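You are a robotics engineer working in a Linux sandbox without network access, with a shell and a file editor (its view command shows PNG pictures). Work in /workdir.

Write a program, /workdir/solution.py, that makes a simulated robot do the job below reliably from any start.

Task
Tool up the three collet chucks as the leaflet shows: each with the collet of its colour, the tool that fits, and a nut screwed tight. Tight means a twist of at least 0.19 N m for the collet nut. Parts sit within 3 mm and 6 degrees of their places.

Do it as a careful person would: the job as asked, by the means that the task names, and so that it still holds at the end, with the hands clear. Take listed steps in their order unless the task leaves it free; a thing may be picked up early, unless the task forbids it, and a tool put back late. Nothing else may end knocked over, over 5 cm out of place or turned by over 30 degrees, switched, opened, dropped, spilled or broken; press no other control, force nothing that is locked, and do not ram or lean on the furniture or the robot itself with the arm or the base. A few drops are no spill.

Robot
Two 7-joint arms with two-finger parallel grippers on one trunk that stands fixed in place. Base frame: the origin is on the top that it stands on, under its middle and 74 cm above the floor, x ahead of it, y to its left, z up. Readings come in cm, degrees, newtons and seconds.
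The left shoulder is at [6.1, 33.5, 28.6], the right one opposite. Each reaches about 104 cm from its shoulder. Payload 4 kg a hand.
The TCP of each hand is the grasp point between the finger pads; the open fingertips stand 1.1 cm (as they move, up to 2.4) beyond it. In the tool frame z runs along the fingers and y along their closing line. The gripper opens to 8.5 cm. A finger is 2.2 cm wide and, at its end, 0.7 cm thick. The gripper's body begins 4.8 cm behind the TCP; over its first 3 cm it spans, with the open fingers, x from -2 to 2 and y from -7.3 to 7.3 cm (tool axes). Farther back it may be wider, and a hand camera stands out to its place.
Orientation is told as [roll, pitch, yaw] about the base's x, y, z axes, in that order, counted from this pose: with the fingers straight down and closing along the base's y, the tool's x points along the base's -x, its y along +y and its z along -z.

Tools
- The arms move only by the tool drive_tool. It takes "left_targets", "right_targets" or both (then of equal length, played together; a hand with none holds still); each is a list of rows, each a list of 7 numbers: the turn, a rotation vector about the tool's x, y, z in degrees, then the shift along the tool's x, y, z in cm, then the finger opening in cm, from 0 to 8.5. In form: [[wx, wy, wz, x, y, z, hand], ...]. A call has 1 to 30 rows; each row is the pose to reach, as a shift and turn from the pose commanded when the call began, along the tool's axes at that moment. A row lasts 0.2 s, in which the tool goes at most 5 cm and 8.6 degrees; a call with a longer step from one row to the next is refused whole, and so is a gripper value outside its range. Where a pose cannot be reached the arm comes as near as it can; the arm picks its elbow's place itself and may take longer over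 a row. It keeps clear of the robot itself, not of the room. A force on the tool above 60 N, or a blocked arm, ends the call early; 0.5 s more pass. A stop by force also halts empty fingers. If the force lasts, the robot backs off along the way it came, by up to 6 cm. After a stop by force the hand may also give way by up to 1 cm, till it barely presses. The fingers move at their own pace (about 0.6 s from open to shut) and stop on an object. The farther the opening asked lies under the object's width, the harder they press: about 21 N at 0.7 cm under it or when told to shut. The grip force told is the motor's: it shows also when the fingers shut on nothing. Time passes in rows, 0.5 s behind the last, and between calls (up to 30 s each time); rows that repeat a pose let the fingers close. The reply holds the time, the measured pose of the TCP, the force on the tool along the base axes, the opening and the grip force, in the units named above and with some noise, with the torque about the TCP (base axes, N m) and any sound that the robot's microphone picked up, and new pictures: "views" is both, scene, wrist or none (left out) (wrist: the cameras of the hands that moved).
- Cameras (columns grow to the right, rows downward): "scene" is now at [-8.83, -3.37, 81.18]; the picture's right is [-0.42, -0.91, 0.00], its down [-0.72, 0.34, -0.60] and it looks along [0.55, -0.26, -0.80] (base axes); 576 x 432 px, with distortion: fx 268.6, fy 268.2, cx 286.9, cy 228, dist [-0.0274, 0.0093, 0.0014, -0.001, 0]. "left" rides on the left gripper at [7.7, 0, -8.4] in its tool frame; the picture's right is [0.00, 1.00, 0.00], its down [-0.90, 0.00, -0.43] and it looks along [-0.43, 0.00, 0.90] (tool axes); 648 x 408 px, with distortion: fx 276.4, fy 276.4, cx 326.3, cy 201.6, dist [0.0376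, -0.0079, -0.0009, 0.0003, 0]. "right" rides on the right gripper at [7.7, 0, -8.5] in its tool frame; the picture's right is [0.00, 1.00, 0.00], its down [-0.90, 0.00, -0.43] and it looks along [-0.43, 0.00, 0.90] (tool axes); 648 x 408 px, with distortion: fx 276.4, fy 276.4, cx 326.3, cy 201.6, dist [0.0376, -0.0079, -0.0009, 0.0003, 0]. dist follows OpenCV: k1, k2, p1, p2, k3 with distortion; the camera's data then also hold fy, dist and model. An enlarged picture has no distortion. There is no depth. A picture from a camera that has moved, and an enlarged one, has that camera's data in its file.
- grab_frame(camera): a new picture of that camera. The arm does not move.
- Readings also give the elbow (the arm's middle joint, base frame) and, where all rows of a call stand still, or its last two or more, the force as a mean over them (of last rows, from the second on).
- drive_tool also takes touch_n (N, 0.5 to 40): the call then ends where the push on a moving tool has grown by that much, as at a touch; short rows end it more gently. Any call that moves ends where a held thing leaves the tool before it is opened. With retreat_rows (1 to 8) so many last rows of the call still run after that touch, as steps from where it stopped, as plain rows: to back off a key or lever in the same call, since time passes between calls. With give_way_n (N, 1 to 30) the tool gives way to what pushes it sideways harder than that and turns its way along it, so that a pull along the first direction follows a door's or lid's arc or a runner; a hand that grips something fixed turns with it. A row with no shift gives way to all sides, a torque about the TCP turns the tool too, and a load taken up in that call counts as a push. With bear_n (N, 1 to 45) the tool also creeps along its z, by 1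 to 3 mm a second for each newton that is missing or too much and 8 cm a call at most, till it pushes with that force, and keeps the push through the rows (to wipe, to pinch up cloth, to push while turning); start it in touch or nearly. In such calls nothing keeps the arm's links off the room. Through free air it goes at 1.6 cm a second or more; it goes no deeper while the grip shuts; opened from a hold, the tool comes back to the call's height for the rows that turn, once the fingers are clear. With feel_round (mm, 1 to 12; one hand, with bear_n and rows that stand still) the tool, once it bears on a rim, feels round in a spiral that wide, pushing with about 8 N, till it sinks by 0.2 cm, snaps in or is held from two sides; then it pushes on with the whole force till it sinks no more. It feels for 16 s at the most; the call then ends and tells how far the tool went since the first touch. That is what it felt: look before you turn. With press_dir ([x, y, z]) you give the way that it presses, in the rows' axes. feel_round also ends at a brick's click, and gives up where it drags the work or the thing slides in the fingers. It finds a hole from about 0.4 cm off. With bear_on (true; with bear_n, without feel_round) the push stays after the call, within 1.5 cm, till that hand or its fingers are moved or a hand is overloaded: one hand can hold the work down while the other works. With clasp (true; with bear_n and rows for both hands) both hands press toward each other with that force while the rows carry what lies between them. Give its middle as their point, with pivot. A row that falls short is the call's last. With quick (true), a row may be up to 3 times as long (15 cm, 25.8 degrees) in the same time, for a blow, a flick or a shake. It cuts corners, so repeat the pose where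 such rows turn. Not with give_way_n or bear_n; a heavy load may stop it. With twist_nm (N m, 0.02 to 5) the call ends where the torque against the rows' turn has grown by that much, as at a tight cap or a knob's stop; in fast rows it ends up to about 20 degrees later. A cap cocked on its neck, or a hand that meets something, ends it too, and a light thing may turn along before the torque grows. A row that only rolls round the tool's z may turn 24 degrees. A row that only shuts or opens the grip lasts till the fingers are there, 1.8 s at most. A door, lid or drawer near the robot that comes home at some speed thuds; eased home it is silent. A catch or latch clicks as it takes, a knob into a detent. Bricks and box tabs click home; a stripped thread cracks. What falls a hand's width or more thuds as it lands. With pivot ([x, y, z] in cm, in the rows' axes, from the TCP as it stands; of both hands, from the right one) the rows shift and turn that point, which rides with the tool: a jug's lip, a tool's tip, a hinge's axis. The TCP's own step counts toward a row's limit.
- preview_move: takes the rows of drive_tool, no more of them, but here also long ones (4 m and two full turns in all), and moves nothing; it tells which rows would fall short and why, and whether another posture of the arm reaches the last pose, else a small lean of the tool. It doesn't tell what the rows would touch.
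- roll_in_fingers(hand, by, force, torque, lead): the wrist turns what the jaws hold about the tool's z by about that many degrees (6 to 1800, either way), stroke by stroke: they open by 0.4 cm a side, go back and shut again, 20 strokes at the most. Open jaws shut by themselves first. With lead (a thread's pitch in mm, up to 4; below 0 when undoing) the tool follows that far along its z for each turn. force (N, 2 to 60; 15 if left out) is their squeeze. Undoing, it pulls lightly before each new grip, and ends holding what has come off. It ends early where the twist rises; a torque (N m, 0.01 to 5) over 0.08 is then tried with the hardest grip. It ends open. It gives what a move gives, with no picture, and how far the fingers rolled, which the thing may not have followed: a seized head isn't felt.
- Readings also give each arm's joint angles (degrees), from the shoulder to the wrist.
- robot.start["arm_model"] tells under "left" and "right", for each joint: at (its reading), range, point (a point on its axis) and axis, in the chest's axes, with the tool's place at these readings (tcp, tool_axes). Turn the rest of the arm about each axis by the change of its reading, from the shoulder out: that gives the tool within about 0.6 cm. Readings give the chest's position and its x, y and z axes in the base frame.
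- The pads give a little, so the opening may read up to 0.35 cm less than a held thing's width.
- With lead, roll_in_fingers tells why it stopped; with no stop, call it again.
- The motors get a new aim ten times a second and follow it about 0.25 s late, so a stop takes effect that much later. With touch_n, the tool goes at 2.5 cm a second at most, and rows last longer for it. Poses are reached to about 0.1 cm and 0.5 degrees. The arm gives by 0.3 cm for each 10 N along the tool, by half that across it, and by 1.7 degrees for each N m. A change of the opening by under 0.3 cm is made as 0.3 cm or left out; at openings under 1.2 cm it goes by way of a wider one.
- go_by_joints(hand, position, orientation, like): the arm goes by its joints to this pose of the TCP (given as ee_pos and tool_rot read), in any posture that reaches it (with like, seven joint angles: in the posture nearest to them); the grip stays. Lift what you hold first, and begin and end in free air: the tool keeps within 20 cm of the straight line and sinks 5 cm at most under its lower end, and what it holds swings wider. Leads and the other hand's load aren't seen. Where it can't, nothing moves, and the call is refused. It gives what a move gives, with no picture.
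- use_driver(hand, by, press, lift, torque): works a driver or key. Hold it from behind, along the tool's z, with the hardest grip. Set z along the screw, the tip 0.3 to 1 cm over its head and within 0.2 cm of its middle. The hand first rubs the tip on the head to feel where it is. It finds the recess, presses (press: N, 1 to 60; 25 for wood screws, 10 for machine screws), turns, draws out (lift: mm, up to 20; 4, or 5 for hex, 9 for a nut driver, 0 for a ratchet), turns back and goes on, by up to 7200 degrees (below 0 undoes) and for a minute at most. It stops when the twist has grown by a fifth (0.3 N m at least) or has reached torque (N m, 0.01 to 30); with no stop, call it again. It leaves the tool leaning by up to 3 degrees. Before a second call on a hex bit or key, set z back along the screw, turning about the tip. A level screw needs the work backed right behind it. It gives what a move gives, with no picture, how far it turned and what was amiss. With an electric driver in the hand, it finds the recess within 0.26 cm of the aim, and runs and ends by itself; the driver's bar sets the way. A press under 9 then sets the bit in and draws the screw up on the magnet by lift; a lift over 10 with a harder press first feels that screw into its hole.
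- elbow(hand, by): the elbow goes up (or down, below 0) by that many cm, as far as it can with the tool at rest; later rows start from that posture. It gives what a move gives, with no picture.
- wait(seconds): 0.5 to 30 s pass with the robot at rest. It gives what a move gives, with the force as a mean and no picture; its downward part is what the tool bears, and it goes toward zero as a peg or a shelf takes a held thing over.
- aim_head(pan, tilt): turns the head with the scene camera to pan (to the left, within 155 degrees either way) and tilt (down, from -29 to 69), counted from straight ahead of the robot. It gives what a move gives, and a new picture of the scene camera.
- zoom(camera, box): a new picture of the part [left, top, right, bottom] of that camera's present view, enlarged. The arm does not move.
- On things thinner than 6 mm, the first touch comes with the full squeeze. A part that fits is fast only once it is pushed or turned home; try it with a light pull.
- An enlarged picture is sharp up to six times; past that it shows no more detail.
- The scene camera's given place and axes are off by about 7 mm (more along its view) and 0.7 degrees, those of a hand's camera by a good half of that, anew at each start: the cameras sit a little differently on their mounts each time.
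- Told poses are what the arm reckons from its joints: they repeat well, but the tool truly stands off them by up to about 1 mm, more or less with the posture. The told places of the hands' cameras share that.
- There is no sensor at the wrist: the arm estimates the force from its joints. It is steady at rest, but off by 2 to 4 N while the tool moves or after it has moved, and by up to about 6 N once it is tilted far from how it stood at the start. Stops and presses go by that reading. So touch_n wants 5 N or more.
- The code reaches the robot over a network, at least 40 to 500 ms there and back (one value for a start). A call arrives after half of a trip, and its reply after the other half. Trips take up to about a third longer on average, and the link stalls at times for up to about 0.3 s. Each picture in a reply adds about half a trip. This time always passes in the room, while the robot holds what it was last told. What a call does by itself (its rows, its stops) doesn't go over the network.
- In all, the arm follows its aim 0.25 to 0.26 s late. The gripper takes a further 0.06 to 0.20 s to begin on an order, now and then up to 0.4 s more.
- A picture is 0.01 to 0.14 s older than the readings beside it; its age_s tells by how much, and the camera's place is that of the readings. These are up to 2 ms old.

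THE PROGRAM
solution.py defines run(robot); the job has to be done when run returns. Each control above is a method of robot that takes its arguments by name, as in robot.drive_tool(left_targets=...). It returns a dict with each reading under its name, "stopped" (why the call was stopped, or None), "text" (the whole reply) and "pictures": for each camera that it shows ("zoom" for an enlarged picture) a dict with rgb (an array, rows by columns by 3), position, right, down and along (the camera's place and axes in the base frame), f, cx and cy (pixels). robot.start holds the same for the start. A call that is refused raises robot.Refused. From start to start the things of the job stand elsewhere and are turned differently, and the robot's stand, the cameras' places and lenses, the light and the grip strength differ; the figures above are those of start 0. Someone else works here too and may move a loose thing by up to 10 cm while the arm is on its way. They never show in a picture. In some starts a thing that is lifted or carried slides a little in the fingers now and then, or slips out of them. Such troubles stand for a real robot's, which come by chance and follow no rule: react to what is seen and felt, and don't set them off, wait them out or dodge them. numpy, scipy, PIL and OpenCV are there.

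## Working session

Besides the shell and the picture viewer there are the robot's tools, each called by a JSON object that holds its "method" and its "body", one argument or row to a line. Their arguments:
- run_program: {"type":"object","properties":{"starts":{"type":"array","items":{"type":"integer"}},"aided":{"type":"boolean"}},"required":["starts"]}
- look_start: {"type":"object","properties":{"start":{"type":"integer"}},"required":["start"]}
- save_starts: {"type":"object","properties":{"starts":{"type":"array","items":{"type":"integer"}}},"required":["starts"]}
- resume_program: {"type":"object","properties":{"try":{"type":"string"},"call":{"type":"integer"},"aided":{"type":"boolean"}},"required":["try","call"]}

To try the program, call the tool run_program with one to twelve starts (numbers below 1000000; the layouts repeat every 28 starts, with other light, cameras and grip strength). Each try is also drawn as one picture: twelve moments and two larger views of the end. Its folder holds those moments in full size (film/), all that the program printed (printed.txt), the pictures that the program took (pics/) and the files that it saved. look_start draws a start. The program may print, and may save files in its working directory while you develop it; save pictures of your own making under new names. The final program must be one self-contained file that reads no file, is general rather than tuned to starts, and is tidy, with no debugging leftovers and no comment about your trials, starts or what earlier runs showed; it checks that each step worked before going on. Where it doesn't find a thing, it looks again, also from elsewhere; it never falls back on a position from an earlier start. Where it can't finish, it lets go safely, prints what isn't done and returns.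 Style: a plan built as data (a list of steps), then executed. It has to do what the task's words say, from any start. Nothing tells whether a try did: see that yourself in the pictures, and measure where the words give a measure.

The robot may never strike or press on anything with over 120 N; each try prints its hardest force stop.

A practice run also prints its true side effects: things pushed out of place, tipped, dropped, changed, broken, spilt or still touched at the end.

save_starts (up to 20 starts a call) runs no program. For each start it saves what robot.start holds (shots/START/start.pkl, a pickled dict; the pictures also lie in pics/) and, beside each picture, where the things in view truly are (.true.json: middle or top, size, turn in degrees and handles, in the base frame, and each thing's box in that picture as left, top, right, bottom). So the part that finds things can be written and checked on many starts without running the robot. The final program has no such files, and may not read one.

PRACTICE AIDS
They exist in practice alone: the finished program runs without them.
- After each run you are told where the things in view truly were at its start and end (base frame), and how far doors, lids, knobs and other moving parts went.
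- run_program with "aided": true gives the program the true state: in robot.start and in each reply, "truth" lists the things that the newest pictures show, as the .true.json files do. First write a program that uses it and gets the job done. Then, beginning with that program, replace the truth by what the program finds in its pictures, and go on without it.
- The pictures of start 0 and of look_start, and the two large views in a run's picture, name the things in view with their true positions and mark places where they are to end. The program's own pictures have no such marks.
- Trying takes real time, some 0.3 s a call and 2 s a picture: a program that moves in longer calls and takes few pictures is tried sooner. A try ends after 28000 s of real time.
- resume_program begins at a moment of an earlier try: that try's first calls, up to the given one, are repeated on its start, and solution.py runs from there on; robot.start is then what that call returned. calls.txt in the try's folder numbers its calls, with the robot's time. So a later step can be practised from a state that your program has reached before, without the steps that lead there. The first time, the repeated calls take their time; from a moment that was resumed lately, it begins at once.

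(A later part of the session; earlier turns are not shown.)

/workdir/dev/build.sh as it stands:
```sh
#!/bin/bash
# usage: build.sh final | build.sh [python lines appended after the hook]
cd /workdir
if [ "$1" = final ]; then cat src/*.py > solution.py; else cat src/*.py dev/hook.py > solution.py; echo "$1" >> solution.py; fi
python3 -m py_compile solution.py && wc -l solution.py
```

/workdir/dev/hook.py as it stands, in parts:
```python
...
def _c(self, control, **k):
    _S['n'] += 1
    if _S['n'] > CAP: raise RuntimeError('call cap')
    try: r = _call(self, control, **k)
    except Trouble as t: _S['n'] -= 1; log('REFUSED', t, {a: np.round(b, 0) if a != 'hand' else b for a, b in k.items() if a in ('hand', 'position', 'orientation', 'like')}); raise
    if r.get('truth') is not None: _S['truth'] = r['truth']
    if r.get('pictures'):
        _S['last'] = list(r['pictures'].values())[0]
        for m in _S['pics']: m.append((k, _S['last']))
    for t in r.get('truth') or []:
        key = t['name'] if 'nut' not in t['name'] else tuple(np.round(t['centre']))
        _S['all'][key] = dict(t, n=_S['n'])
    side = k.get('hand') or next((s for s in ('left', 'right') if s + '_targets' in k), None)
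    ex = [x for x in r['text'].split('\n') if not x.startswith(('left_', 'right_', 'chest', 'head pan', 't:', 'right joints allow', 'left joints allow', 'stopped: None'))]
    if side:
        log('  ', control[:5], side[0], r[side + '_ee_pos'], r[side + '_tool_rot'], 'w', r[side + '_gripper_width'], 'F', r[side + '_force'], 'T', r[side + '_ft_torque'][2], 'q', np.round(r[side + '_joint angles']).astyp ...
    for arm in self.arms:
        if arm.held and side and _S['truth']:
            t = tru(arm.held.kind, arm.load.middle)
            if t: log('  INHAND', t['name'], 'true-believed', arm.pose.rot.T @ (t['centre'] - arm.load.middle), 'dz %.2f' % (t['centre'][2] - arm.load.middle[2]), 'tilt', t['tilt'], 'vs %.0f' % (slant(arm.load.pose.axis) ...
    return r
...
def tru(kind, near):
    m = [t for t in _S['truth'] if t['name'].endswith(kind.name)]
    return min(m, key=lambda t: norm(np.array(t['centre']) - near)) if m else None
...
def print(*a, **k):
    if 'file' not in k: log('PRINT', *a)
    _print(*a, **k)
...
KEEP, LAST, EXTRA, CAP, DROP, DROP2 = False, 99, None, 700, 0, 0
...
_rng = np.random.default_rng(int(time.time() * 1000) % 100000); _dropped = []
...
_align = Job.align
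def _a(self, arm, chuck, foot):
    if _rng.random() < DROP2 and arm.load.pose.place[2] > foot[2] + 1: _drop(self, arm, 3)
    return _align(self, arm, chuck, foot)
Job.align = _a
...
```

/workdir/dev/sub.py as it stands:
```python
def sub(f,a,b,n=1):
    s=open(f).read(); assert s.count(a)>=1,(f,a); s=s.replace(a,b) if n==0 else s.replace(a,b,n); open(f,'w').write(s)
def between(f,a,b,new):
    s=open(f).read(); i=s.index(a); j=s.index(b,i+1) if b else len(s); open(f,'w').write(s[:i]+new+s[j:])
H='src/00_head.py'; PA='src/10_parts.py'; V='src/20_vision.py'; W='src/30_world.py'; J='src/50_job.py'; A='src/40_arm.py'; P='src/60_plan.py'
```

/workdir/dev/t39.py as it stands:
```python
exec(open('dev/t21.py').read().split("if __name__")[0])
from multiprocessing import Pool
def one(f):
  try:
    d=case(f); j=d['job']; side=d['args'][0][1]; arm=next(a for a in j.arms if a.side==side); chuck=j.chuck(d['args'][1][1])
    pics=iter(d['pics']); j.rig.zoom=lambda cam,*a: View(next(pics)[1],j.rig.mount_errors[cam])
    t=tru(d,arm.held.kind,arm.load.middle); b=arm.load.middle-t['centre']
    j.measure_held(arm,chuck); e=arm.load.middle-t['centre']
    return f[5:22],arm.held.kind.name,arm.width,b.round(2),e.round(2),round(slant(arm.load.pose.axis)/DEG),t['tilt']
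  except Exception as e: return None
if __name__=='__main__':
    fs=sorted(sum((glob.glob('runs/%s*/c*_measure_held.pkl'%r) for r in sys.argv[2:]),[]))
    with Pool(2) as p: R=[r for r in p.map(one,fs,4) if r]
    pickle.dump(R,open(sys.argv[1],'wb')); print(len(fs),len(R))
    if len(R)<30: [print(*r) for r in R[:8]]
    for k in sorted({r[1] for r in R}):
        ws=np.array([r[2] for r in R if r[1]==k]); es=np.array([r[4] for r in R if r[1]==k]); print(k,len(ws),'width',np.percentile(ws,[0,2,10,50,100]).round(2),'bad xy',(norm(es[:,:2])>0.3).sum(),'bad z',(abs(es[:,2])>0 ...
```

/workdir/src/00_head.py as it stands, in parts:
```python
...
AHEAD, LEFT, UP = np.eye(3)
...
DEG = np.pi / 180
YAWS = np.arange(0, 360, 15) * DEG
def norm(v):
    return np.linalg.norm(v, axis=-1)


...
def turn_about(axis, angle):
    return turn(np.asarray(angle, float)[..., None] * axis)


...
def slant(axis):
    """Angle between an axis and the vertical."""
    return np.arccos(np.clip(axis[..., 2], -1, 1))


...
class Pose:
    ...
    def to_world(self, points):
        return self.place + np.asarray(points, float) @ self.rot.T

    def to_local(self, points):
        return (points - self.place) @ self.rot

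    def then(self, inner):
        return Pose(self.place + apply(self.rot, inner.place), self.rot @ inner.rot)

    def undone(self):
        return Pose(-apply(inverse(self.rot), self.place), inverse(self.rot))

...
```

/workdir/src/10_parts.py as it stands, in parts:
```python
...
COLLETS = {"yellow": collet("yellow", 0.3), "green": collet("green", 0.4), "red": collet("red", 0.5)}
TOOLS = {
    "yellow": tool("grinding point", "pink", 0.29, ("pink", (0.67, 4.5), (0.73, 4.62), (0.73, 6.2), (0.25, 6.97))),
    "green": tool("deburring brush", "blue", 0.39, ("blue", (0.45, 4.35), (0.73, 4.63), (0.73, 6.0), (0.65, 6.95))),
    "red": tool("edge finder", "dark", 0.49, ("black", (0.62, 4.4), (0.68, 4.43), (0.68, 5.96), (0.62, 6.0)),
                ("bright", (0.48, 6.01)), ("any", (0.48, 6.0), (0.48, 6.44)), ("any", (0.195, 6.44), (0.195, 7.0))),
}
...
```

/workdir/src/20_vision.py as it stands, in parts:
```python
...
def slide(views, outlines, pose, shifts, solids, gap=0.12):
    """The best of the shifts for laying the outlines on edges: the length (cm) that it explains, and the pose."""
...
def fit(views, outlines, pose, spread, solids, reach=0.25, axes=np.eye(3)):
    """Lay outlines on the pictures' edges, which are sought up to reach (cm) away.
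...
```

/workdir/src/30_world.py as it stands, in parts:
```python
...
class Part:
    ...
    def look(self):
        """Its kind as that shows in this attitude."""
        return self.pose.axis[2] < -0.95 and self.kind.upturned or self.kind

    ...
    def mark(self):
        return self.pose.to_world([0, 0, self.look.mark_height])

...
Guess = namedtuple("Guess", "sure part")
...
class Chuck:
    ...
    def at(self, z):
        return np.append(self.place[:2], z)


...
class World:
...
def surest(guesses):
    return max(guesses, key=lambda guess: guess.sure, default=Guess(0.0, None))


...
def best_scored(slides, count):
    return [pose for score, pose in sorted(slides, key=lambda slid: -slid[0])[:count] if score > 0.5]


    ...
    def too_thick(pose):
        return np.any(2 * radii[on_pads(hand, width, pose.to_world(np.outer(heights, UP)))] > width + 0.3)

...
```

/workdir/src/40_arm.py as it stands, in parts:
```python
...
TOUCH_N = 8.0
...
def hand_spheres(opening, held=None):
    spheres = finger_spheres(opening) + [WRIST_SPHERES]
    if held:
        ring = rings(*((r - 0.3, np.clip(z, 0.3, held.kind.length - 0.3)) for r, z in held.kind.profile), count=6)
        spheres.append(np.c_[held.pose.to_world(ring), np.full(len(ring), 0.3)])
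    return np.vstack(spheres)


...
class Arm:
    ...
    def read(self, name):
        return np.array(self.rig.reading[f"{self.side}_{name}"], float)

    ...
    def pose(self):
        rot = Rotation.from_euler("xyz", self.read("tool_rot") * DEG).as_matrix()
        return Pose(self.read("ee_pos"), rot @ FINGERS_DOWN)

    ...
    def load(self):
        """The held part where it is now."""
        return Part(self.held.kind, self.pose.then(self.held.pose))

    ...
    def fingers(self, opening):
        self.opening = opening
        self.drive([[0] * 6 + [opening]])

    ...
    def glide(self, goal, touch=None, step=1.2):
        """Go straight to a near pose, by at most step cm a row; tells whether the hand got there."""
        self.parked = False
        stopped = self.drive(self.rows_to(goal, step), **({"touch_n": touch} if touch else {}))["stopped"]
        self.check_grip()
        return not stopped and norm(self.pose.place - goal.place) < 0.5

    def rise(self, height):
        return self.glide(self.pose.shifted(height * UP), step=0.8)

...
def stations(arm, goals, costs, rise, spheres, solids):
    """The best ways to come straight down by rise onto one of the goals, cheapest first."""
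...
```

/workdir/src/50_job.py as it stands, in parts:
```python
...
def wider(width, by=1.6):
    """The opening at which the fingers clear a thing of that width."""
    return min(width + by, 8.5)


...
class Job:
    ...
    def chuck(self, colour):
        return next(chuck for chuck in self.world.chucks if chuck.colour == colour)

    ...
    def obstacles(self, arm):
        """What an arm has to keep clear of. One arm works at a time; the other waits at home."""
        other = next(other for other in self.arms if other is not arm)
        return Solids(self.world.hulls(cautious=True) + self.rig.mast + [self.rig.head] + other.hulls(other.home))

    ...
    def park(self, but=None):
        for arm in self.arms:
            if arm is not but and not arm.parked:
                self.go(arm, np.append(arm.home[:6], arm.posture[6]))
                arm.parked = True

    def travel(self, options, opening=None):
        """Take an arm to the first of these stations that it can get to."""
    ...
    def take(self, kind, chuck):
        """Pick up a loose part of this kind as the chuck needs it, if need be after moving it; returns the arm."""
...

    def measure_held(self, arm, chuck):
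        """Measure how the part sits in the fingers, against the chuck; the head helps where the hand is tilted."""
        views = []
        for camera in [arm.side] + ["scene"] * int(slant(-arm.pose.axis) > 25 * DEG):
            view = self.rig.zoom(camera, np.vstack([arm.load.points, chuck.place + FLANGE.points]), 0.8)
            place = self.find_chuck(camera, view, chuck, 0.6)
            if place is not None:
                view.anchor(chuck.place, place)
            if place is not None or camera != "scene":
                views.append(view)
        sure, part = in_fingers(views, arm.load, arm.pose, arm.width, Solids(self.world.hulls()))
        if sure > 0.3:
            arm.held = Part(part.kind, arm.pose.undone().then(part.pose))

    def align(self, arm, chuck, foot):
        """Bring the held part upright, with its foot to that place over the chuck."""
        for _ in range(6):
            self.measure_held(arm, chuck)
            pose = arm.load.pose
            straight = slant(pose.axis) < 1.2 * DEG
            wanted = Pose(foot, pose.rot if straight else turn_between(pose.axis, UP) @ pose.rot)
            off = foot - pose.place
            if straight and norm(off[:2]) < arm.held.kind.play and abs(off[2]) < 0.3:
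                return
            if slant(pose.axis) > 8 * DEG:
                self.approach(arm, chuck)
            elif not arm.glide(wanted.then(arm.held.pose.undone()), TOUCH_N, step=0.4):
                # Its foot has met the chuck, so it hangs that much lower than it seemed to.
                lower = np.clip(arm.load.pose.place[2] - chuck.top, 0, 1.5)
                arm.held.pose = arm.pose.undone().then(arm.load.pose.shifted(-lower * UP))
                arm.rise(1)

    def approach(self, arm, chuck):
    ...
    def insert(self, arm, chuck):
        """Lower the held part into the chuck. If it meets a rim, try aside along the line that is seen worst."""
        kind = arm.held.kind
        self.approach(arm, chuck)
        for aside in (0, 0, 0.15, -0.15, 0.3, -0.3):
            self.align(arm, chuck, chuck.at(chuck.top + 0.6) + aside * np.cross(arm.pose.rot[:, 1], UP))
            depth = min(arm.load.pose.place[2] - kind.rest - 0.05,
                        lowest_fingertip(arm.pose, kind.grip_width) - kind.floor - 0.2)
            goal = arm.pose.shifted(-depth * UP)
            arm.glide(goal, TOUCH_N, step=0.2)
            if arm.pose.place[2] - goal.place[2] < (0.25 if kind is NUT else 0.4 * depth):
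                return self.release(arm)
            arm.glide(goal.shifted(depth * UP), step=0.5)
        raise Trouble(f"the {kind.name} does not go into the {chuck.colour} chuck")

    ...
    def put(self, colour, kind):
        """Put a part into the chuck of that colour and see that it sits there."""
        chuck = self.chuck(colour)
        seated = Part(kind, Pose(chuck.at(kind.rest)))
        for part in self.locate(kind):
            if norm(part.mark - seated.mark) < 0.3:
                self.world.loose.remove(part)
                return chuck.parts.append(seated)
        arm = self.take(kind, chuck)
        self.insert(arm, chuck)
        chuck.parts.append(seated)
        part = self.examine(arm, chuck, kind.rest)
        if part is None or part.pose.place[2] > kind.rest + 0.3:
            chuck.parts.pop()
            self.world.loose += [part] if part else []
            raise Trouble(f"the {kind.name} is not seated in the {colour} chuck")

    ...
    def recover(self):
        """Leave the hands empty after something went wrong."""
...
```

View /tmp/m.png

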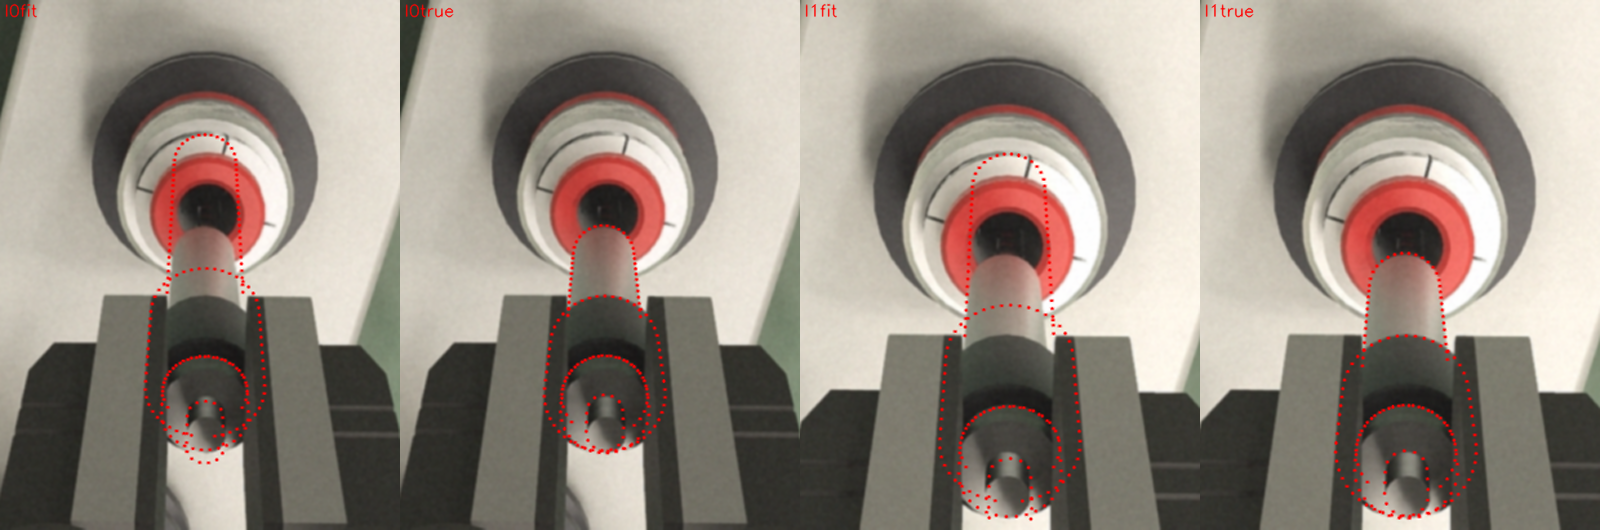

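```bash
cd /workdir && python3 - <<'E'
exec(open('dev/sub.py').read())
between(W,"    slides = []\n    for swing, drop in product(",None,'''    slides = []
    for swing in np.arange(-widest, widest + 1, 5) * DEG:
        rot = turn_about(closing, swing) @ pose.rot
        slid = [Pose(pose.to_world(grip) - drop * UP - rot @ grip, rot) for drop in np.arange(-0.8, 1.9, 0.2)]
        score, slid = max((slide(views, kind.outlines, start, shifts, solids) for start in slid
                           if not too_thick(start)), key=lambda scored: scored[0], default=(0, None))
        slides.append((score - 3 * abs(swing), slid))
    guesses = []
    for rank, start in enumerate([pose] + best_scored(slides, 5)):
        spread = [0.08, 0.1, deep, 0.01, 0.01, 0]
        fitted, found, visible = fit(views, kind.outlines, start, spread, solids, axes=hand.rot)
        bonus = -0.015 * rank if rank else 0.05 - 0.3 * too_thick(pose)
        guesses.append(Guess(found.sum() / max(visible.sum(), 25) + bonus, Part(kind, fitted)))
    return surest(guesses)


''')
E
cat >> dev/t39.py <<'E'
    T=np.array([abs(r[5]-r[6]) for r in R]); print('tilt err >2,>4,>8',(T>2).sum(),(T>4).sum(),(T>8).sum())
E
OMP_NUM_THREADS=1 python3 dev/t39.py /tmp/a.pkl 036; time OMP_NUM_THREADS=1 python3 dev/t39.py /tmp/new2.pkl 021 026 027; python3 - <<'E'
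import pickle,numpy as np
A=pickle.load(open('/tmp/new.pkl','rb'));B=pickle.load(open('/tmp/new2.pkl','rb'))
T=np.array([abs(r[5]-r[6]) for r in A]); print('before: tilt err >2,>4,>8',(T>2).sum(),(T>4).sum(),(T>8).sum())
for a,b in zip(A,B):
    if np.linalg.norm(a[4]-b[4])>0.12 or abs(a[5]-b[5])>2: print(a[0],a[1],a[4],a[5],'->',b[4],b[5],'true',b[6])
E
```

```text
23 23
036_start132/c002 edge finder 0.99 [-0.3  -0.07  1.45] [-0.39 -0.09 -0.13] 10 0
036_start132/c005 edge finder 0.99 [-0.32 -0.11 -0.02] [-0.42 -0.1  -0.  ] 9 0
036_start132/c007 edge finder 0.99 [-0.42 -0.08  0.5 ] [-0.34 -0.05 -0.1 ] 4 5
036_start132/c009 edge finder 0.99 [-0.42 -0.09  0.49] [-0.34 -0.05 -0.11] 4 4
036_start132/c012 edge finder 0.99 [-0.46 -0.08  0.56] [-0.62 -0.12 -0.02] 10 4
036_start132/c015 edge finder 0.99 [-0.45 -0.1   0.56] [-0.62 -0.13 -0.01] 10 4
036_start132/c017 edge finder 0.99 [-0.44 -0.09  0.61] [-0.41 -0.07  0.02] 5 4
036_start132/c019 edge finder 0.99 [-0.49 -0.08  0.61] [-0.46 -0.1   0.02] 6 4
edge finder 23 width [0.99 0.99 0.99 0.99 0.99] bad xy 23 bad z 0
tilt err >2,>4,>8 13 9 3
718 718
deburring brush 96 width [1.47 1.47 1.47 1.48 1.5 ] bad xy 0 bad z 0
edge finder 107 width [1.   1.   1.36 1.4  1.41] bad xy 17 bad z 0
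green collet 62 width [2.3  2.3  2.32 2.37 2.51] bad xy 0 bad z 0
grinding point 120 width [1.43 1.45 1.47 1.48 1.49] bad xy 1 bad z 0
nut 208 width [3.96 4.03 4.05 4.15 4.22] bad xy 0 bad z 0
red collet 62 width [2.3  2.3  2.33 2.38 2.52] bad xy 0 bad z 0
yellow collet 63 width [2.31 2.31 2.33 2.37 2.54] bad xy 0 bad z 0
tilt err >2,>4,>8 60 17 0
before: tilt err >2,>4,>8 57 16 0
021_start14/c673_ edge finder [-0.3   0.34 -0.1 ] 10 -> [-0.19  0.23 -0.04] 15 true 12
021_start14/c687_ edge finder [-0.44  0.36 -0.05] 10 -> [-0.2   0.12 -0.07] 0 true 8
021_start22/c220_ grinding point [-0.06  0.09 -0.03] 5 -> [-0.07  0.31 -0.05] 0 true 8
021_start24/c082_ yellow collet [-0.13  0.07  0.1 ] 0 -> [-0.16  0.14  0.05] 5 true 1
021_start24/c197_ deburring brush [-0.01  0.08 -0.03] 0 -> [ 0.01 -0.01  0.02] 5 true 5
026_start28/c215_ nut [-0.04 -0.13 -0.26] 0 -> [ 0.01 -0.11 -0.08] 5 true 0
026_start40/c125_ edge finder [ 0.29 -0.36  0.42] 5 -> [ 0.17 -0.14  0.26] 9 true 6
026_start44/c201_ nut [-0.07  0.03  0.03] 0 -> [-0.15 -0.   -0.06] 5 true 0
026_start53/c193_ nut [ 0.04 -0.03  0.16] 1 -> [-0.04 -0.06  0.06] 0 true 0
027_start61/c230_ edge finder [ 0.31 -0.3  -0.11] 1 -> [ 0.21 -0.23  0.06] 5 true 7
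027_start63/c190_ green collet [0.08 0.03 0.03] 0 -> [ 0.09 -0.06  0.08] 5 true 1
027_start69/c301_ grinding point [-0.1  -0.13 -0.05] 0 -> [-0.08 -0.02 -0.05] 4 true 3
027_start79/c437_ deburring brush [-0.1   0.05  0.1 ] 1 -> [0.05 0.06 0.1 ] 5 true 4
027_start81/c076_ yellow collet [-0.06  0.02 -0.07] 0 -> [-0.04  0.07 -0.04] 5 true 1
027_start81/c206_ grinding point [-0.11 -0.32 -0.08] 0 -> [-0.05 -0.12  0.01] 9 true 7
027_start81/c209_ grinding point [-0.06 -0.13 -0.03] 5 -> [-0.02 -0.01 -0.  ] 9 true 7
real	2m30.283s
user	4m53.107s
sys	0m2.878s
```

```bash
cd /workdir && python3 - <<'E'
exec(open('dev/sub.py').read())
sub(W,'''        bonus = -0.015 * rank if rank else 0.05 - 0.3 * too_thick(pose)
''','''        bonus = -0.01 * rank - 0.3 * norm(start.axis - pose.axis) if rank else 0.05 - 0.3 * too_thick(pose)
''')
sub(J,'''    def measure_held(self, arm, chuck):
        """Measure how the part sits in the fingers, against the chuck; the head helps where the hand is tilted."""
        views = []
        for camera in [arm.side] + ["scene"] * int(slant(-arm.pose.axis) > 25 * DEG):
''','''    def measure_held(self, arm, chuck, doubtful):
        """Measure how the part sits in the fingers, against the chuck; in doubt or at a tilt the head looks too."""
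        views = []
        for camera in [arm.side] + ["scene"] * int(doubtful or slant(-arm.pose.axis) > 25 * DEG):
''')
sub(J,"def align(self, arm, chuck, foot):","def align(self, arm, chuck, foot, doubtful):")
sub(J,"self.measure_held(arm, chuck)\n","self.measure_held(arm, chuck, doubtful)\n")
sub(J,'''                arm.rise(1)
''','''                doubtful = True
                arm.rise(1)
''')
sub(J,'''        for aside in (0, 0, 0.15, -0.15, 0.3, -0.3):
            self.align(arm, chuck, chuck.at(chuck.top + 0.6) + aside * np.cross(arm.pose.rot[:, 1], UP))
''','''        for failures, aside in enumerate((0, 0, 0.15, -0.15, 0.3, -0.3)):
            foot = chuck.at(chuck.top + 0.6) + aside * np.cross(arm.pose.rot[:, 1], UP)
            self.align(arm, chuck, foot, doubtful=failures > 0)
''')
sub('dev/hook.py','def _a(self, arm, chuck, foot):','def _a(self, arm, chuck, foot, doubtful):')
sub('dev/hook.py','return _align(self, arm, chuck, foot)','return _align(self, arm, chuck, foot, doubtful)')
sub('dev/t39.py','j.measure_held(arm,chuck)','j.measure_held(arm,chuck,len(d["pics"])>1)')
E
time OMP_NUM_THREADS=1 python3 dev/t39.py /tmp/new2.pkl 021 026 027 | tail -1; python3 - <<'E'
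import pickle,numpy as np
A=pickle.load(open('/tmp/new.pkl','rb'));B=pickle.load(open('/tmp/new2.pkl','rb'))
for a,b in zip(A,B):
    if np.linalg.norm(a[4]-b[4])>0.12 or abs(a[5]-b[5])>2: print(a[0],a[1],a[4],a[5],'->',b[4],b[5],'true',b[6])
E
dev/build.sh "
def _f132(job):
    job.rig.reading = job.rig.robot.start; arm = next(a for a in job.arms if a.held); job.insert(arm, job.chuck('red'))
RESUME(('033_start132/c131', 10, 10, _f132))"
```

```text
tilt err >2,>4,>8 68 20 1
021_start14/c671_ edge finder [-0.21  0.14 -0.04] 10 -> [-0.12  0.05 -0.04] 6 true 10
021_start14/c673_ edge finder [-0.3   0.34 -0.1 ] 10 -> [ 0.05  0.   -0.1 ] 1 true 12
021_start14/c675_ edge finder [-0.25  0.17  0.03] 14 -> [-0.07 -0.01  0.01] 9 true 12
021_start14/c677_ edge finder [-0.27  0.17  0.02] 14 -> [-0.09  0.01 -0.  ] 9 true 12
021_start14/c685_ edge finder [-0.54  0.41  0.  ] 15 -> [-0.22  0.14 -0.07] 0 true 8
021_start14/c687_ edge finder [-0.44  0.36 -0.05] 10 -> [-0.2   0.12 -0.07] 0 true 8
021_start22/c220_ grinding point [-0.06  0.09 -0.03] 5 -> [-0.07  0.31 -0.05] 0 true 8
021_start24/c082_ yellow collet [-0.13  0.07  0.1 ] 0 -> [-0.16  0.14  0.05] 5 true 1
021_start26/c328_ edge finder [ 0.04  0.02 -0.04] 4 -> [ 0.03  0.14 -0.06] 0 true 3
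026_start28/c215_ nut [-0.04 -0.13 -0.26] 0 -> [ 0.01 -0.11 -0.08] 5 true 0
026_start40/c125_ edge finder [ 0.29 -0.36  0.42] 5 -> [ 0.17 -0.14  0.26] 9 true 6
026_start44/c201_ nut [-0.07  0.03  0.03] 0 -> [-0.15 -0.   -0.06] 5 true 0
027_start56/c198_ deburring brush [ 0.11  0.09 -0.04] 4 -> [ 0.11  0.2  -0.  ] 0 true 3
027_start59/c216_ grinding point [-0.03 -0.09  0.12] 4 -> [0.01 0.02 0.12] 1 true 4
027_start61/c230_ edge finder [ 0.31 -0.3  -0.11] 1 -> [ 0.21 -0.23  0.06] 5 true 7
027_start67/c262_ grinding point [ 0.03 -0.06  0.15] 5 -> [-0.02 -0.11  0.09] 1 true 4
027_start69/c324_ grinding point [-0.11 -0.03  0.03] 5 -> [-0.15 -0.17  0.  ] 1 true 3
027_start79/c437_ deburring brush [-0.1   0.05  0.1 ] 1 -> [0.05 0.06 0.1 ] 5 true 4
027_start81/c209_ grinding point [-0.06 -0.13 -0.03] 5 -> [-0.02 -0.01 -0.  ] 9 true 7
2100 solution.py
real	2m39.660s
user	5m9.560s
sys	0m3.150s
```

{"method": "resume_program", "body": {
  "try": "032_start132",
  "call": 144,
  "aided": true
}}

```text
start 132: the program ran to its end; ended at 310 s after 32 calls; force stops 0; side effects: none; picture: runs/037_start132/film.png
truly, at the start (base frame, cm): yellow collet middle [58.9, -2.6, 1.7], turned -103.0 degrees; grinding point middle [70.0, 7.0, 3.9], turned 180.0 degrees; green collet middle [72.3, 25.2, 1.7], turned 73.0 degrees; deburring brush middle [64.5, 7.0, 3.9], turned -180.0 degrees; red collet middle [37.8, -5.9, 1.7], turned 0.0 degrees; edge finder middle [75.5, 7.0, 3.9], turned 180.0 degrees; collet nut middle [29.9, 23.8, 1.0], turned -9.0 degrees; collet nut middle [8.5, 19.7, 1.0], turned 18.0 degrees; collet nut middle [2.1, 10.4, 1.0], turned 127.0 degrees; leaflet middle [55.2, -23.4, 13.3], turned -173.0 degrees
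truly, at the end (base frame, cm): yellow collet middle [51.5, 10.0, 8.9], turned -38.0 degrees; grinding point middle [51.5, 10.0, 10.1], turned -179.0 degrees; green collet middle [42.0, 10.0, 8.9], turned -9.0 degrees; deburring brush middle [42.0, 10.0, 10.1], turned 165.0 degrees; red collet middle [32.5, 9.9, 8.9], turned 38.0 degrees; edge finder middle [32.5, 9.9, 10.1], turned 10.0 degrees; collet nut middle [29.9, 23.8, 1.0], turned -9.0 degrees; collet nut middle [8.5, 19.7, 1.0], turned 18.0 degrees; collet nut middle [2.1, 10.4, 1.0], turned 127.0 degrees
All three chucks are tooled up.
```

```bash
cd /workdir && grep -v "  GL\|INHAND" runs/037_start132/log.txt | sed -e "s/ T .* q .*\] / /" -e 's/true-believed//' | cut -c1-150 | head -40
```

```text
[0 246s] RESUMED 033_start132/c131
[1 271s]    go_by l [33.04, 10.19, 25.1] [0.0, 14.1, 15.0] w 0.99 F [0.8, 0.3, -1.0] 
[2 272s]    go_by l [33.14, 10.17, 20.03] [0.0, 13.9, 15.0] w 0.99 F [-0.5, -1.5, 0.8] 
[2 272s] AT cost 1.6 cpu 0.1
[3 272s] CHUCK left red [32.58 10.03  6.77]
[3 272s] HELD edge finder [32.53  9.97 15.01] sl10.3 ERR [-0.37 -0.13 -0.09] tilt 0 in hand [-0.8  -0.03  8.53] [ 0.06 -0.   -1.  ] sure 0.50
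[4 274s]    go_by l [32.25, 10.05, 21.75] [0.0, 3.5, 0.0] w 0.99 F [0.0, -1.3, -0.6] 
[4 274s] AT cost 0.6 cpu 0.0
[5 274s] CHUCK left red [32.63 10.04  6.77]
[5 274s] HELD edge finder [32.56 10.01 16.7 ] sl0.5 ERR [-0.34  0.01 -0.1 ] tilt 10 in hand [-0.85 -0.07  8.52] [ 0.07  0.01 -1.  ] sure 0.56
[6 276s]    drive l [32.26, 10.1, 19.72] [-0.1, 3.6, 0.1] w 0.99 F [0.3, -0.6, -0.2] 
[7 276s] CHUCK left red [32.61 10.04  6.77]
[7 276s] HELD edge finder [32.56 10.05 14.67] sl0.5 ERR [-0.34 -0.05 -0.13] tilt 10 in hand [-0.86 -0.06  8.51] [ 0.07  0.01 -1.  ] sure 0.59
[8 279s]    drive l [32.28, 10.06, 19.04] [-0.1, 3.6, 0.1] w 0.99 F [-0.3, -0.2, 1.2] ["stopped in row 10 (left hand): the force on the tool changed b
[9 281s]    drive l [32.24, 10.09, 19.72] [-0.1, 3.6, 0.1] w 0.99 F [-1.1, -0.1, 0.4] 
[10 281s] CHUCK left red [32.6  10.05  6.77]
[11 281s] CHUCK scene red [32.58 10.02  6.77]
[11 281s] HELD edge finder [32.92 10.05 14.5 ] sl5.8 ERR [ 0.02 -0.05 -0.3 ] tilt 10 in hand [-1.58 -0.06  8.63] [ 0.16  0.01 -0.99] sure 0.51
[12 283s]    drive l [32.4, 9.99, 19.96] [0.4, 9.5, 0.1] w 0.99 F [-1.9, 0.8, 0.9] 
[13 283s] CHUCK left red [32.61 10.03  6.77]
[14 283s] CHUCK scene red [32.58 10.02  6.77]
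[14 283s] HELD edge finder [32.59 10.02 14.68] sl0.6 ERR [-0.01  0.02 -0.32] tilt 4 in hand [-1.66 -0.01  8.63] [ 0.17  0.   -0.98] sure 0.63
[15 286s]    drive l [32.4, 10.0, 19.97] [0.4, 9.5, 0.1] w 0.99 F [-1.9, 0.8, 1.0] 
[16 286s] CHUCK left red [32.61 10.03  6.77]
[17 286s] CHUCK scene red [32.58 10.02  6.77]
[17 286s] HELD edge finder [32.63 10.03 14.68] sl1.3 ERR [ 0.03  0.03 -0.32] tilt 4 in hand [-1.75 -0.01  8.62] [ 0.19  0.   -0.98] sure 0.63
[18 288s]    drive l [32.43, 10.06, 20.03] [0.1, 10.6, -0.1] w 0.99 F [-1.4, 0.5, 0.2] 
[19 288s] CHUCK left red [32.58 10.05  6.77]
[20 288s] CHUCK scene red [32.58 10.02  6.77]
[20 288s] HELD edge finder [32.56 10.06 14.77] sl0.5 ERR [ 0.06 -0.04 -0.23] tilt 3 in hand [-1.77 -0.    8.58] [ 0.19 -0.   -0.98] sure 0.69
[21 291s]    drive l [32.32, 9.97, 19.9] [0.1, 10.6, -0.1] w 0.99 F [-1.3, 0.8, 0.0] 
[22 291s] CHUCK left red [32.59 10.02  6.77]
[23 291s] CHUCK scene red [32.59 10.02  6.77]
[23 291s] HELD edge finder [32.46  9.96 14.68] sl1.0 ERR [ 0.06 -0.04 -0.22] tilt 3 in hand [-1.8  -0.    8.54] [ 0.2  -0.   -0.98] sure 0.69
[24 293s]    drive l [32.44, 10.07, 19.97] [0.1, 10.5, -0.1] w 0.99 F [-1.2, 0.6, 0.6] 
[25 293s] CHUCK left red [32.62 10.04  6.77]
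[26 293s] CHUCK scene red [32.58 10.02  6.77]
[26 293s] HELD edge finder [32.61 10.07 14.8 ] sl2.3 ERR [ 0.11 -0.03 -0.2 ] tilt 3 in hand [-1.88  0.01  8.47] [ 0.22 -0.   -0.98] sure 0.70
[27 296s]    drive l [32.56, 9.97, 19.88] [-0.4, 12.8, -0.2] w 0.99 F [-0.2, 0.3, 1.2] 
[28 302s]    drive l [32.56, 9.99, 15.29] [-0.4, 12.8, -0.2] w 0.99 F [1.0, 1.4, -0.1] 
```

```bash
cd /workdir && python3 - <<'E'
exec(open('dev/sub.py').read())
between(W,"    slides = []\n    for swing in np.arange(-widest",None,'''    slides = []
    for swing, drop in product(np.arange(-widest, widest + 1, 5) * DEG, np.arange(-0.8, 1.9, 0.2)):
        rot = turn_about(closing, swing) @ pose.rot
        slid = Pose(pose.to_world(grip) - drop * UP - rot @ grip, rot)
        if not too_thick(slid):
            score, slid = slide(views, kind.outlines, slid, shifts, solids)
            slides.append((score - 3 * abs(swing), slid))
    guesses = []
    for start, bonus in zip([pose] + best_scored(slides, 1), (-0.2 if too_thick(pose) else 0.06, 0)):
        spread = [0.08, 0.1, deep, 0.01, 0.01, 0]
        fitted, found, visible = fit(views, kind.outlines, start, spread, solids, axes=hand.rot)
        guesses.append(Guess(found.sum() / max(visible.sum(), 25) + bonus, Part(kind, fitted)))
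    return surest(guesses)


''')
sub(J,'''        views = []
        for camera in [arm.side] + ["scene"] * int(doubtful or slant(-arm.pose.axis) > 25 * DEG):
''','''        views, slid = [], arm.width < arm.held.kind.grip_width - 0.3
        for camera in [arm.side] + ["scene"] * int(doubtful or slid or slant(-arm.pose.axis) > 25 * DEG):
''')
E
dev/build.sh "
def _f132(job):
    job.rig.reading = job.rig.robot.start; arm = next(a for a in job.arms if a.held); job.insert(arm, job.chuck('red'))
RESUME(('033_start132/c131', 10, 10, _f132))"
```

```text
2099 solution.py
```

{"method": "resume_program", "body": {
  "try": "032_start132",
  "call": 144,
  "aided": true
}}

```text
start 132: the program ran to its end; ended at 345 s after 51 calls; force stops 0; side effects: none; picture: runs/038_start132/film.png
truly, at the start (base frame, cm): yellow collet middle [58.9, -2.6, 1.7], turned -103.0 degrees; grinding point middle [70.0, 7.0, 3.9], turned 180.0 degrees; green collet middle [72.3, 25.2, 1.7], turned 73.0 degrees; deburring brush middle [64.5, 7.0, 3.9], turned -180.0 degrees; red collet middle [37.8, -5.9, 1.7], turned 0.0 degrees; edge finder middle [75.5, 7.0, 3.9], turned 180.0 degrees; collet nut middle [29.9, 23.8, 1.0], turned -9.0 degrees; collet nut middle [8.5, 19.7, 1.0], turned 18.0 degrees; collet nut middle [2.1, 10.4, 1.0], turned 127.0 degrees; leaflet middle [55.2, -23.4, 13.3], turned -173.0 degrees
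truly, at the end (base frame, cm): green collet middle [42.0, 10.0, 8.9], turned -9.0 degrees; deburring brush middle [42.0, 10.0, 10.1], turned 165.0 degrees; red collet middle [32.5, 10.0, 8.9], turned 41.0 degrees; edge finder middle [32.5, 10.1, 10.1], turned 101.0 degrees; collet nut middle [29.9, 23.8, 1.0], turned -9.0 degrees; collet nut middle [8.5, 19.7, 1.0], turned 18.0 degrees; collet nut middle [2.1, 10.4, 1.0], turned 127.0 degrees; leaflet middle [55.2, -23.4, 13.3], turned -173.0 degrees
All three chucks are tooled up.
```

```bash
cd /workdir && grep -v "  GL\|INHAND\|CHUCK" runs/038_start132/log.txt | sed -e "s/ T .* q .*\] / /" -e 's/true-believed//' | cut -c1-140 | head -24; dev/build.sh "
def _f133(job):
    job.rig.reading = job.rig.robot.start; job.world.loose = [p for p in job.world.loose if p.kind is NUT]; job.last_seen = job.chuck('red').place
    for a in job.arms: a.parked = True; a.opening = 8.5 if a.width > 5 else 0
RESUME(('033_start133/c160', 10, 10, _f133))"
```

```text
[0 246s] RESUMED 033_start132/c131
[1 271s]    go_by l [33.03, 10.17, 25.09] [-0.1, 13.8, 14.9] w 0.99 F [1.0, 0.1, -1.1] 
[2 272s]    go_by l [33.09, 10.16, 20.04] [-0.1, 13.7, 15.0] w 0.99 F [-0.2, -2.0, 0.7] 
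[2 272s] AT cost 1.6 cpu 0.1
[4 272s] HELD edge finder [32.06  9.84 15.63] sl39.8 ERR [-0.84 -0.16  0.53] tilt 0 in hand [ 1.54 -0.01  7.68] [-0.44 -0.01 -0.9 ] sure 0.4
[5 278s]    go_by l [31.1, 8.61, 25.7] [-0.2, -26.2, 45.0] w 0.99 F [-1.8, 1.1, -2.1] 
[6 279s]    go_by l [31.13, 8.62, 20.72] [-0.2, -26.2, 45.0] w 0.99 F [-1.4, 1.3, 1.0] 
[6 279s] AT cost 1.4 cpu 0.1
[8 279s] HELD edge finder [33.16 10.59 16.93] sl40.2 ERR [-0.14 -0.21  0.13] tilt 40 in hand [-1.72 -0.02  8.04] [ 0.24  0.   -0.97] sure 0.
[9 283s]    go_by l [32.5, 10.28, 26.34] [-0.1, 14.0, 89.9] w 0.99 F [-2.3, -0.4, 0.7] 
[10 284s]    go_by l [32.49, 10.32, 21.36] [-0.1, 14.0, 89.9] w 0.99 F [-1.1, -2.5, -0.1] 
[10 284s] AT cost 1.0 cpu 0.0
[12 284s] HELD edge finder [32.49 10.1  16.37] sl0.4 ERR [ 0.09  0.   -0.03] tilt 1 in hand [-1.82  0.01  8.29] [ 0.24  0.   -0.97] sure 0.6
[13 287s]    drive l [32.56, 10.3, 19.71] [-0.1, 14.0, 89.9] w 0.99 F [-1.2, -1.3, 0.8] 
[15 287s] HELD edge finder [32.57 10.08 14.7 ] sl0.6 ERR [ 0.07 -0.02 -0.1 ] tilt 1 in hand [-1.81 -0.01  8.32] [ 0.23  0.   -0.97] sure 0.6
[16 294s]    drive l [32.56, 10.22, 15.21] [-0.1, 14.0, 89.8] w 0.99 F [0.6, -1.1, 1.2] 
[17 295s]    drive l [32.55, 10.21, 15.11] [-0.1, 14.0, 89.8] w 2.64 F [0.6, -0.9, 1.1] 
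[18 298s]    drive l [32.61, 10.26, 20.13] [-0.1, 14.0, 89.9] w 2.64 F [0.0, 2.0, -1.1] 
[18 298s] STEP 10 put the edge finder into the red chuck
[19 303s]    go_by l [39.69, 29.54, 68.08] [-26.9, 8.5, 100.4] w 2.64 F [-0.1, -0.8, -0.2] 
[20 303s] INSPECT scene red edge finder [32.59  9.96  9.77] sl0.1 ERR [-0.01  0.06 -0.33] tilt 0 sure 0.71
[20 303s] SURVEY [('nut', [8.6, 19.9, 1.0], 0), ('nut', [2.2, 10.6, 1.0], 0), ('nut', [30.1, 23.9, 1.0], 0), ('edge finder', [32.6, 10.0, 9.
[20 303s] PLAN edge finder [32.59  9.96  9.77] sl0.1 ERR [-0.01  0.06 -0.33] tilt 0 right  cost 2.6 tilt 0 cpu 0.7
[21 304s]    drive r [30.18, -9.22, 68.09] [-24.3, 14.2, 162.5] w 2.91 F [0.1, -0.7, -2.1] 
2100 solution.py
```

{"method": "resume_program", "body": {
  "try": "032_start133",
  "call": 151,
  "aided": true
}}

```text
start 133: the program ran to its end; ended at 375 s after 54 calls; force stops 0; side effects: none; picture: runs/039_start133/film.png
truly, at the start (base frame, cm): yellow collet middle [38.0, 3.3, 1.7], turned 49.0 degrees; grinding point middle [30.0, -7.0, 3.9], turned 0.0 degrees; green collet middle [52.7, 1.7, 1.7], turned 82.0 degrees; deburring brush middle [35.5, -7.0, 3.9], turned 0.0 degrees; red collet middle [19.5, -24.9, 1.7], turned 115.0 degrees; edge finder middle [24.5, -7.0, 3.9], turned 0.0 degrees; collet nut middle [79.2, -0.3, 1.0], turned -60.0 degrees; collet nut middle [69.4, -20.3, 1.0], turned 119.0 degrees; collet nut middle [78.2, -22.4, 1.0], turned -31.0 degrees; leaflet middle [66.6, 22.8, 13.3], turned 18.0 degrees
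truly, at the end (base frame, cm): yellow collet middle [48.6, -10.0, 8.9], turned 52.0 degrees; grinding point middle [48.6, -10.0, 10.1], turned -15.0 degrees; green collet middle [58.0, -10.0, 8.9], turned 25.0 degrees; deburring brush middle [57.9, -10.0, 10.1], turned -16.0 degrees; red collet middle [66.3, -37.4, 1.1], turned 102.0 degrees; edge finder middle [67.6, -9.9, 10.1], turned 79.0 degrees; collet nut middle [79.2, -0.3, 1.0], turned -60.0 degrees; collet nut middle [69.4, -20.3, 1.0], turned 119.0 degrees; collet nut middle [78.2, -22.4, 1.0], turned -31.0 degrees; leaflet middle [66.6, 22.8, 13.3], turned 18.0 degrees
All three chucks are tooled up.
```

```bash
cd /workdir && grep "PLAN\|LOOK\|GRIP\|PRINT\|SCAN" runs/039_start133/log.txt | cut -c1-170 | head; cd runs/038_start132; python3 ../../dev/mont.py /tmp/m.png 3 500 o004_held.jpg o008_held.jpg o012_held.jpg; sed -n '/class Solids/,/^class Trouble/p' /workdir/src/00_head.py
```

```text
[13 285s] SCAN scene [] missing ['edge finder'] cpu 18.0
[20 310s] SCAN right ['nut [ 78.14 -22.35   1.  ] sl0.0 ERR [-0.06  0.05  0.  ] tilt 0', 'edge finder [ 38.14 -21.55   0.57] sl85.8 ERR [ 0.14  0.05 -0.13] tilt 87'] miss
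[20 310s] PLAN edge finder [ 38.14 -21.55   0.57] sl85.8 ERR [ 0.14  0.05 -0.13] tilt 87 right  cost 4.1 tilt 7 cpu 0.9
[23 325s] LOOK True edge finder [ 38.   -21.59   0.6 ] sl86.7 ERR [ 0.    0.01 -0.1 ] tilt 87 sure 0.79
[27 333s] GRIP True edge finder [ 38.   -21.59   0.6 ] sl86.7 ERR [ 0.    0.01 -0.1 ] tilt 87 sure 0.86 [-5.09 -0.    3.1 ]
[53 374s] PRINT All three chucks are tooled up.
class Solids:
    """Convex bodies, each given by its bounding planes."""

    def __init__(self, hulls):
        self.planes = np.vstack(hulls).astype(np.float32)
        self.first = np.cumsum([0] + [len(planes) for planes in hulls[:-1]])

    def _heights(self, points):
        return np.asarray(points, np.float32) @ self.planes[:, :3].T + self.planes[:, 3]

    def distances(self, points):
        """From each point to each body; never more than the true distance."""
        return np.maximum.reduceat(self._heights(points), self.first, -1)

    def hide(self, eye, points):
        """Whether a body stands between the eye and each point."""
        at_eye = self._heights(eye)
        fall = at_eye - self._heights(points) - 0.1
        share = at_eye / np.where(np.abs(fall) < 1e-6, 1e-6, fall)
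        enter = np.maximum.reduceat(np.where(fall > -1e-6, share, 0), self.first, -1)
        leave = np.minimum.reduceat(np.where(fall > -1e-6, 1, share), self.first, -1)
        return np.any(np.maximum(enter, 0) < np.minimum(leave, 1), -1)
```

View /tmp/m.png

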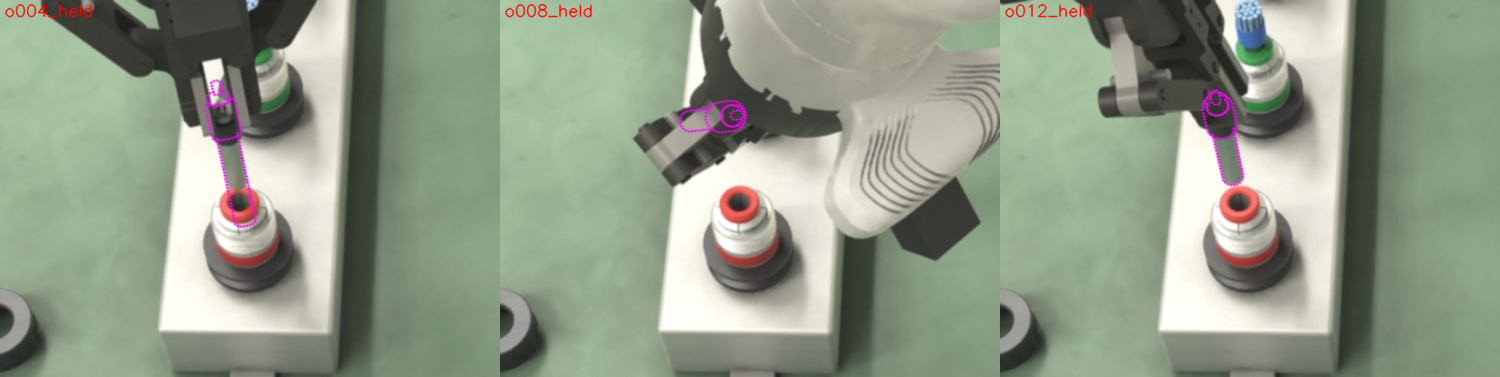

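```bash
cd /workdir && python3 - <<'E'
exec(open('dev/sub.py').read())
sub(W,'''    guesses = []
    for start, bonus in zip([pose] + best_scored(slides, 1), (-0.2 if too_thick(pose) else 0.06, 0)):
        spread = [0.08, 0.1, deep, 0.01, 0.01, 0]
        fitted, found, visible = fit(views, kind.outlines, start, spread, solids, axes=hand.rot)
''','''    slight = [(score, slid) for score, slid in slides if slid.axis @ pose.axis > np.cos(7 * DEG)]
    guesses = []
    for start in [pose] + best_scored(slides, 1) + best_scored(slight, 1):
        spread = [0.08, 0.1, deep, 0.01, 0.01, 0]
        fitted, found, visible = fit(views, kind.outlines, start, spread, solids, axes=hand.rot)
        bonus = 0 if start is not pose else -0.2 if too_thick(pose) else 0.06
''')
E
OMP_NUM_THREADS=1 python3 dev/t39.py /tmp/a.pkl 038;  OMP_NUM_THREADS=1 python3 dev/t39.py /tmp/a.pkl 037 | head -8; sed -i 's/len(d\["pics"\])>1)/len(d["pics"])>1) if len(d["pics"])>1 or arm.width>=arm.held.kind.grip_width-0.3 else 1\/0/' dev/t39.py; time OMP_NUM_THREADS=1 python3 dev/t39.py /tmp/new2.pkl 021 026 027 | tail -1; python3 - <<'E'
import pickle,numpy as np
A={r[0]:r for r in pickle.load(open('/tmp/new.pkl','rb'))};B=pickle.load(open('/tmp/new2.pkl','rb'))
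for b in B:
    a=A[b[0]]
    if np.linalg.norm(a[4]-b[4])>0.12 or abs(a[5]-b[5])>2: print(a[0],a[1],a[4],a[5],'->',b[4],b[5],'true',b[6])
E
```

```text
10 10
038_start132/c002 edge finder 0.99 [-0.32  0.02  1.49] [0.01 0.06 0.06] 0 0
038_start132/c006 edge finder 0.99 [-0.72 -0.8  -0.15] [-0.14 -0.21  0.13] 40 40
038_start132/c010 edge finder 0.99 [ 0.12 -0.06  0.24] [ 0.09  0.   -0.03] 0 1
038_start132/c013 edge finder 0.99 [ 0.06 -0.02 -0.08] [ 0.07 -0.02 -0.1 ] 1 1
038_start132/c029 edge finder 0.99 [0.05 0.02 1.47] [ 0.08  0.06 -0.14] 0 0
038_start132/c032 edge finder 0.99 [ 0.1  -0.04 -0.11] [ 0.1  -0.03 -0.12] 0 0
038_start132/c035 edge finder 0.99 [ 0.11  0.07 -0.15] [ 0.09  0.07 -0.15] 0 0
038_start132/c038 edge finder 0.99 [ 0.08 -0.03 -0.05] [ 0.1  -0.03 -0.06] 0 0
edge finder 10 width [0.99 0.99 0.99 0.99 0.99] bad xy 0 bad z 0
tilt err >2,>4,>8 0 0 0
9 6
037_start132/c009 edge finder 0.99 [-0.36 -0.06 -0.13] [ 0.02 -0.05 -0.3 ] 6 10
037_start132/c012 edge finder 0.99 [-0.06 -0.01 -0.31] [-0.01  0.02 -0.32] 1 4
037_start132/c015 edge finder 0.99 [-0.01  0.03 -0.31] [ 0.03  0.03 -0.32] 1 4
037_start132/c018 edge finder 0.99 [ 0.05 -0.04 -0.26] [ 0.06 -0.04 -0.23] 1 3
037_start132/c021 edge finder 0.99 [ 0.05 -0.03 -0.26] [ 0.06 -0.04 -0.22] 1 3
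037_start132/c024 edge finder 0.99 [ 0.09 -0.04 -0.25] [ 0.11 -0.03 -0.2 ] 2 3
edge finder 6 width [0.99 0.99 0.99 0.99 0.99] bad xy 0 bad z 0
tilt err >2,>4,>8 55 15 0
real	2m32.137s
user	4m42.726s
sys	0m3.883s
```

```bash
cd /workdir && python3 - <<'E'
exec(open('dev/sub.py').read())
sub(J,"            if norm(part.mark - seated.mark) < 0.3:\n","            if norm((part.mark - seated.mark)[:2]) < 0.3 and part.mark[2] < seated.mark[2] + 0.3:\n")
E
cat > dev/wall.py <<'E'
_k = int(_rng.choice([0, 1, 2, 2, 2])); LAST = 7 + _k; CAP = 900
def EXTRA(job):
    global LAST, EXTRA
    col = list(COLLETS)[_k]; kind = TOOLS[col]; B = job.world.block
    try:
        arm = job.take(kind, job.chuck(col)); opts = []
        for _ in range(8):
            s = _rng.choice([-1, 1]); lean = _rng.choice([-1, 1]) * 30 * DEG
            rot = B.rot @ turn_about(AHEAD, -s * 3 * DEG) @ turn_about(LEFT, lean) @ turn_about(UP, YAWS)
            want = Pose(np.tile(B.to_world([_rng.uniform(-9, 9), s * 5.05, 0.5]), (len(YAWS), 1)), rot)
            opts = stations(arm, want.then(arm.held.pose.undone()), np.zeros(len(YAWS)), 8, hand_spheres(wider(kind.grip_width, 1)), job.obstacles(arm))
            if opts: break
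        arm.glide(job.travel(opts).goal, TOUCH_N, step=0.5); job.last_seen = arm.load.middle; arm.held = None; arm.fingers(kind.grip_width + 1); arm.rise(8); job.park()
        job.rig.look('scene'); t = tru(kind, job.last_seen); print('WALL', kind.name, t and B.to_local(np.array(t['centre'], float)).round(1), t and t['tilt'])
    except Trouble as t: print('stage failed', t); job.recover()
    EXTRA = None; LAST += 1
E
dev/build.sh "$(cat dev/wall.py)"
```

```text
2113 solution.py
```

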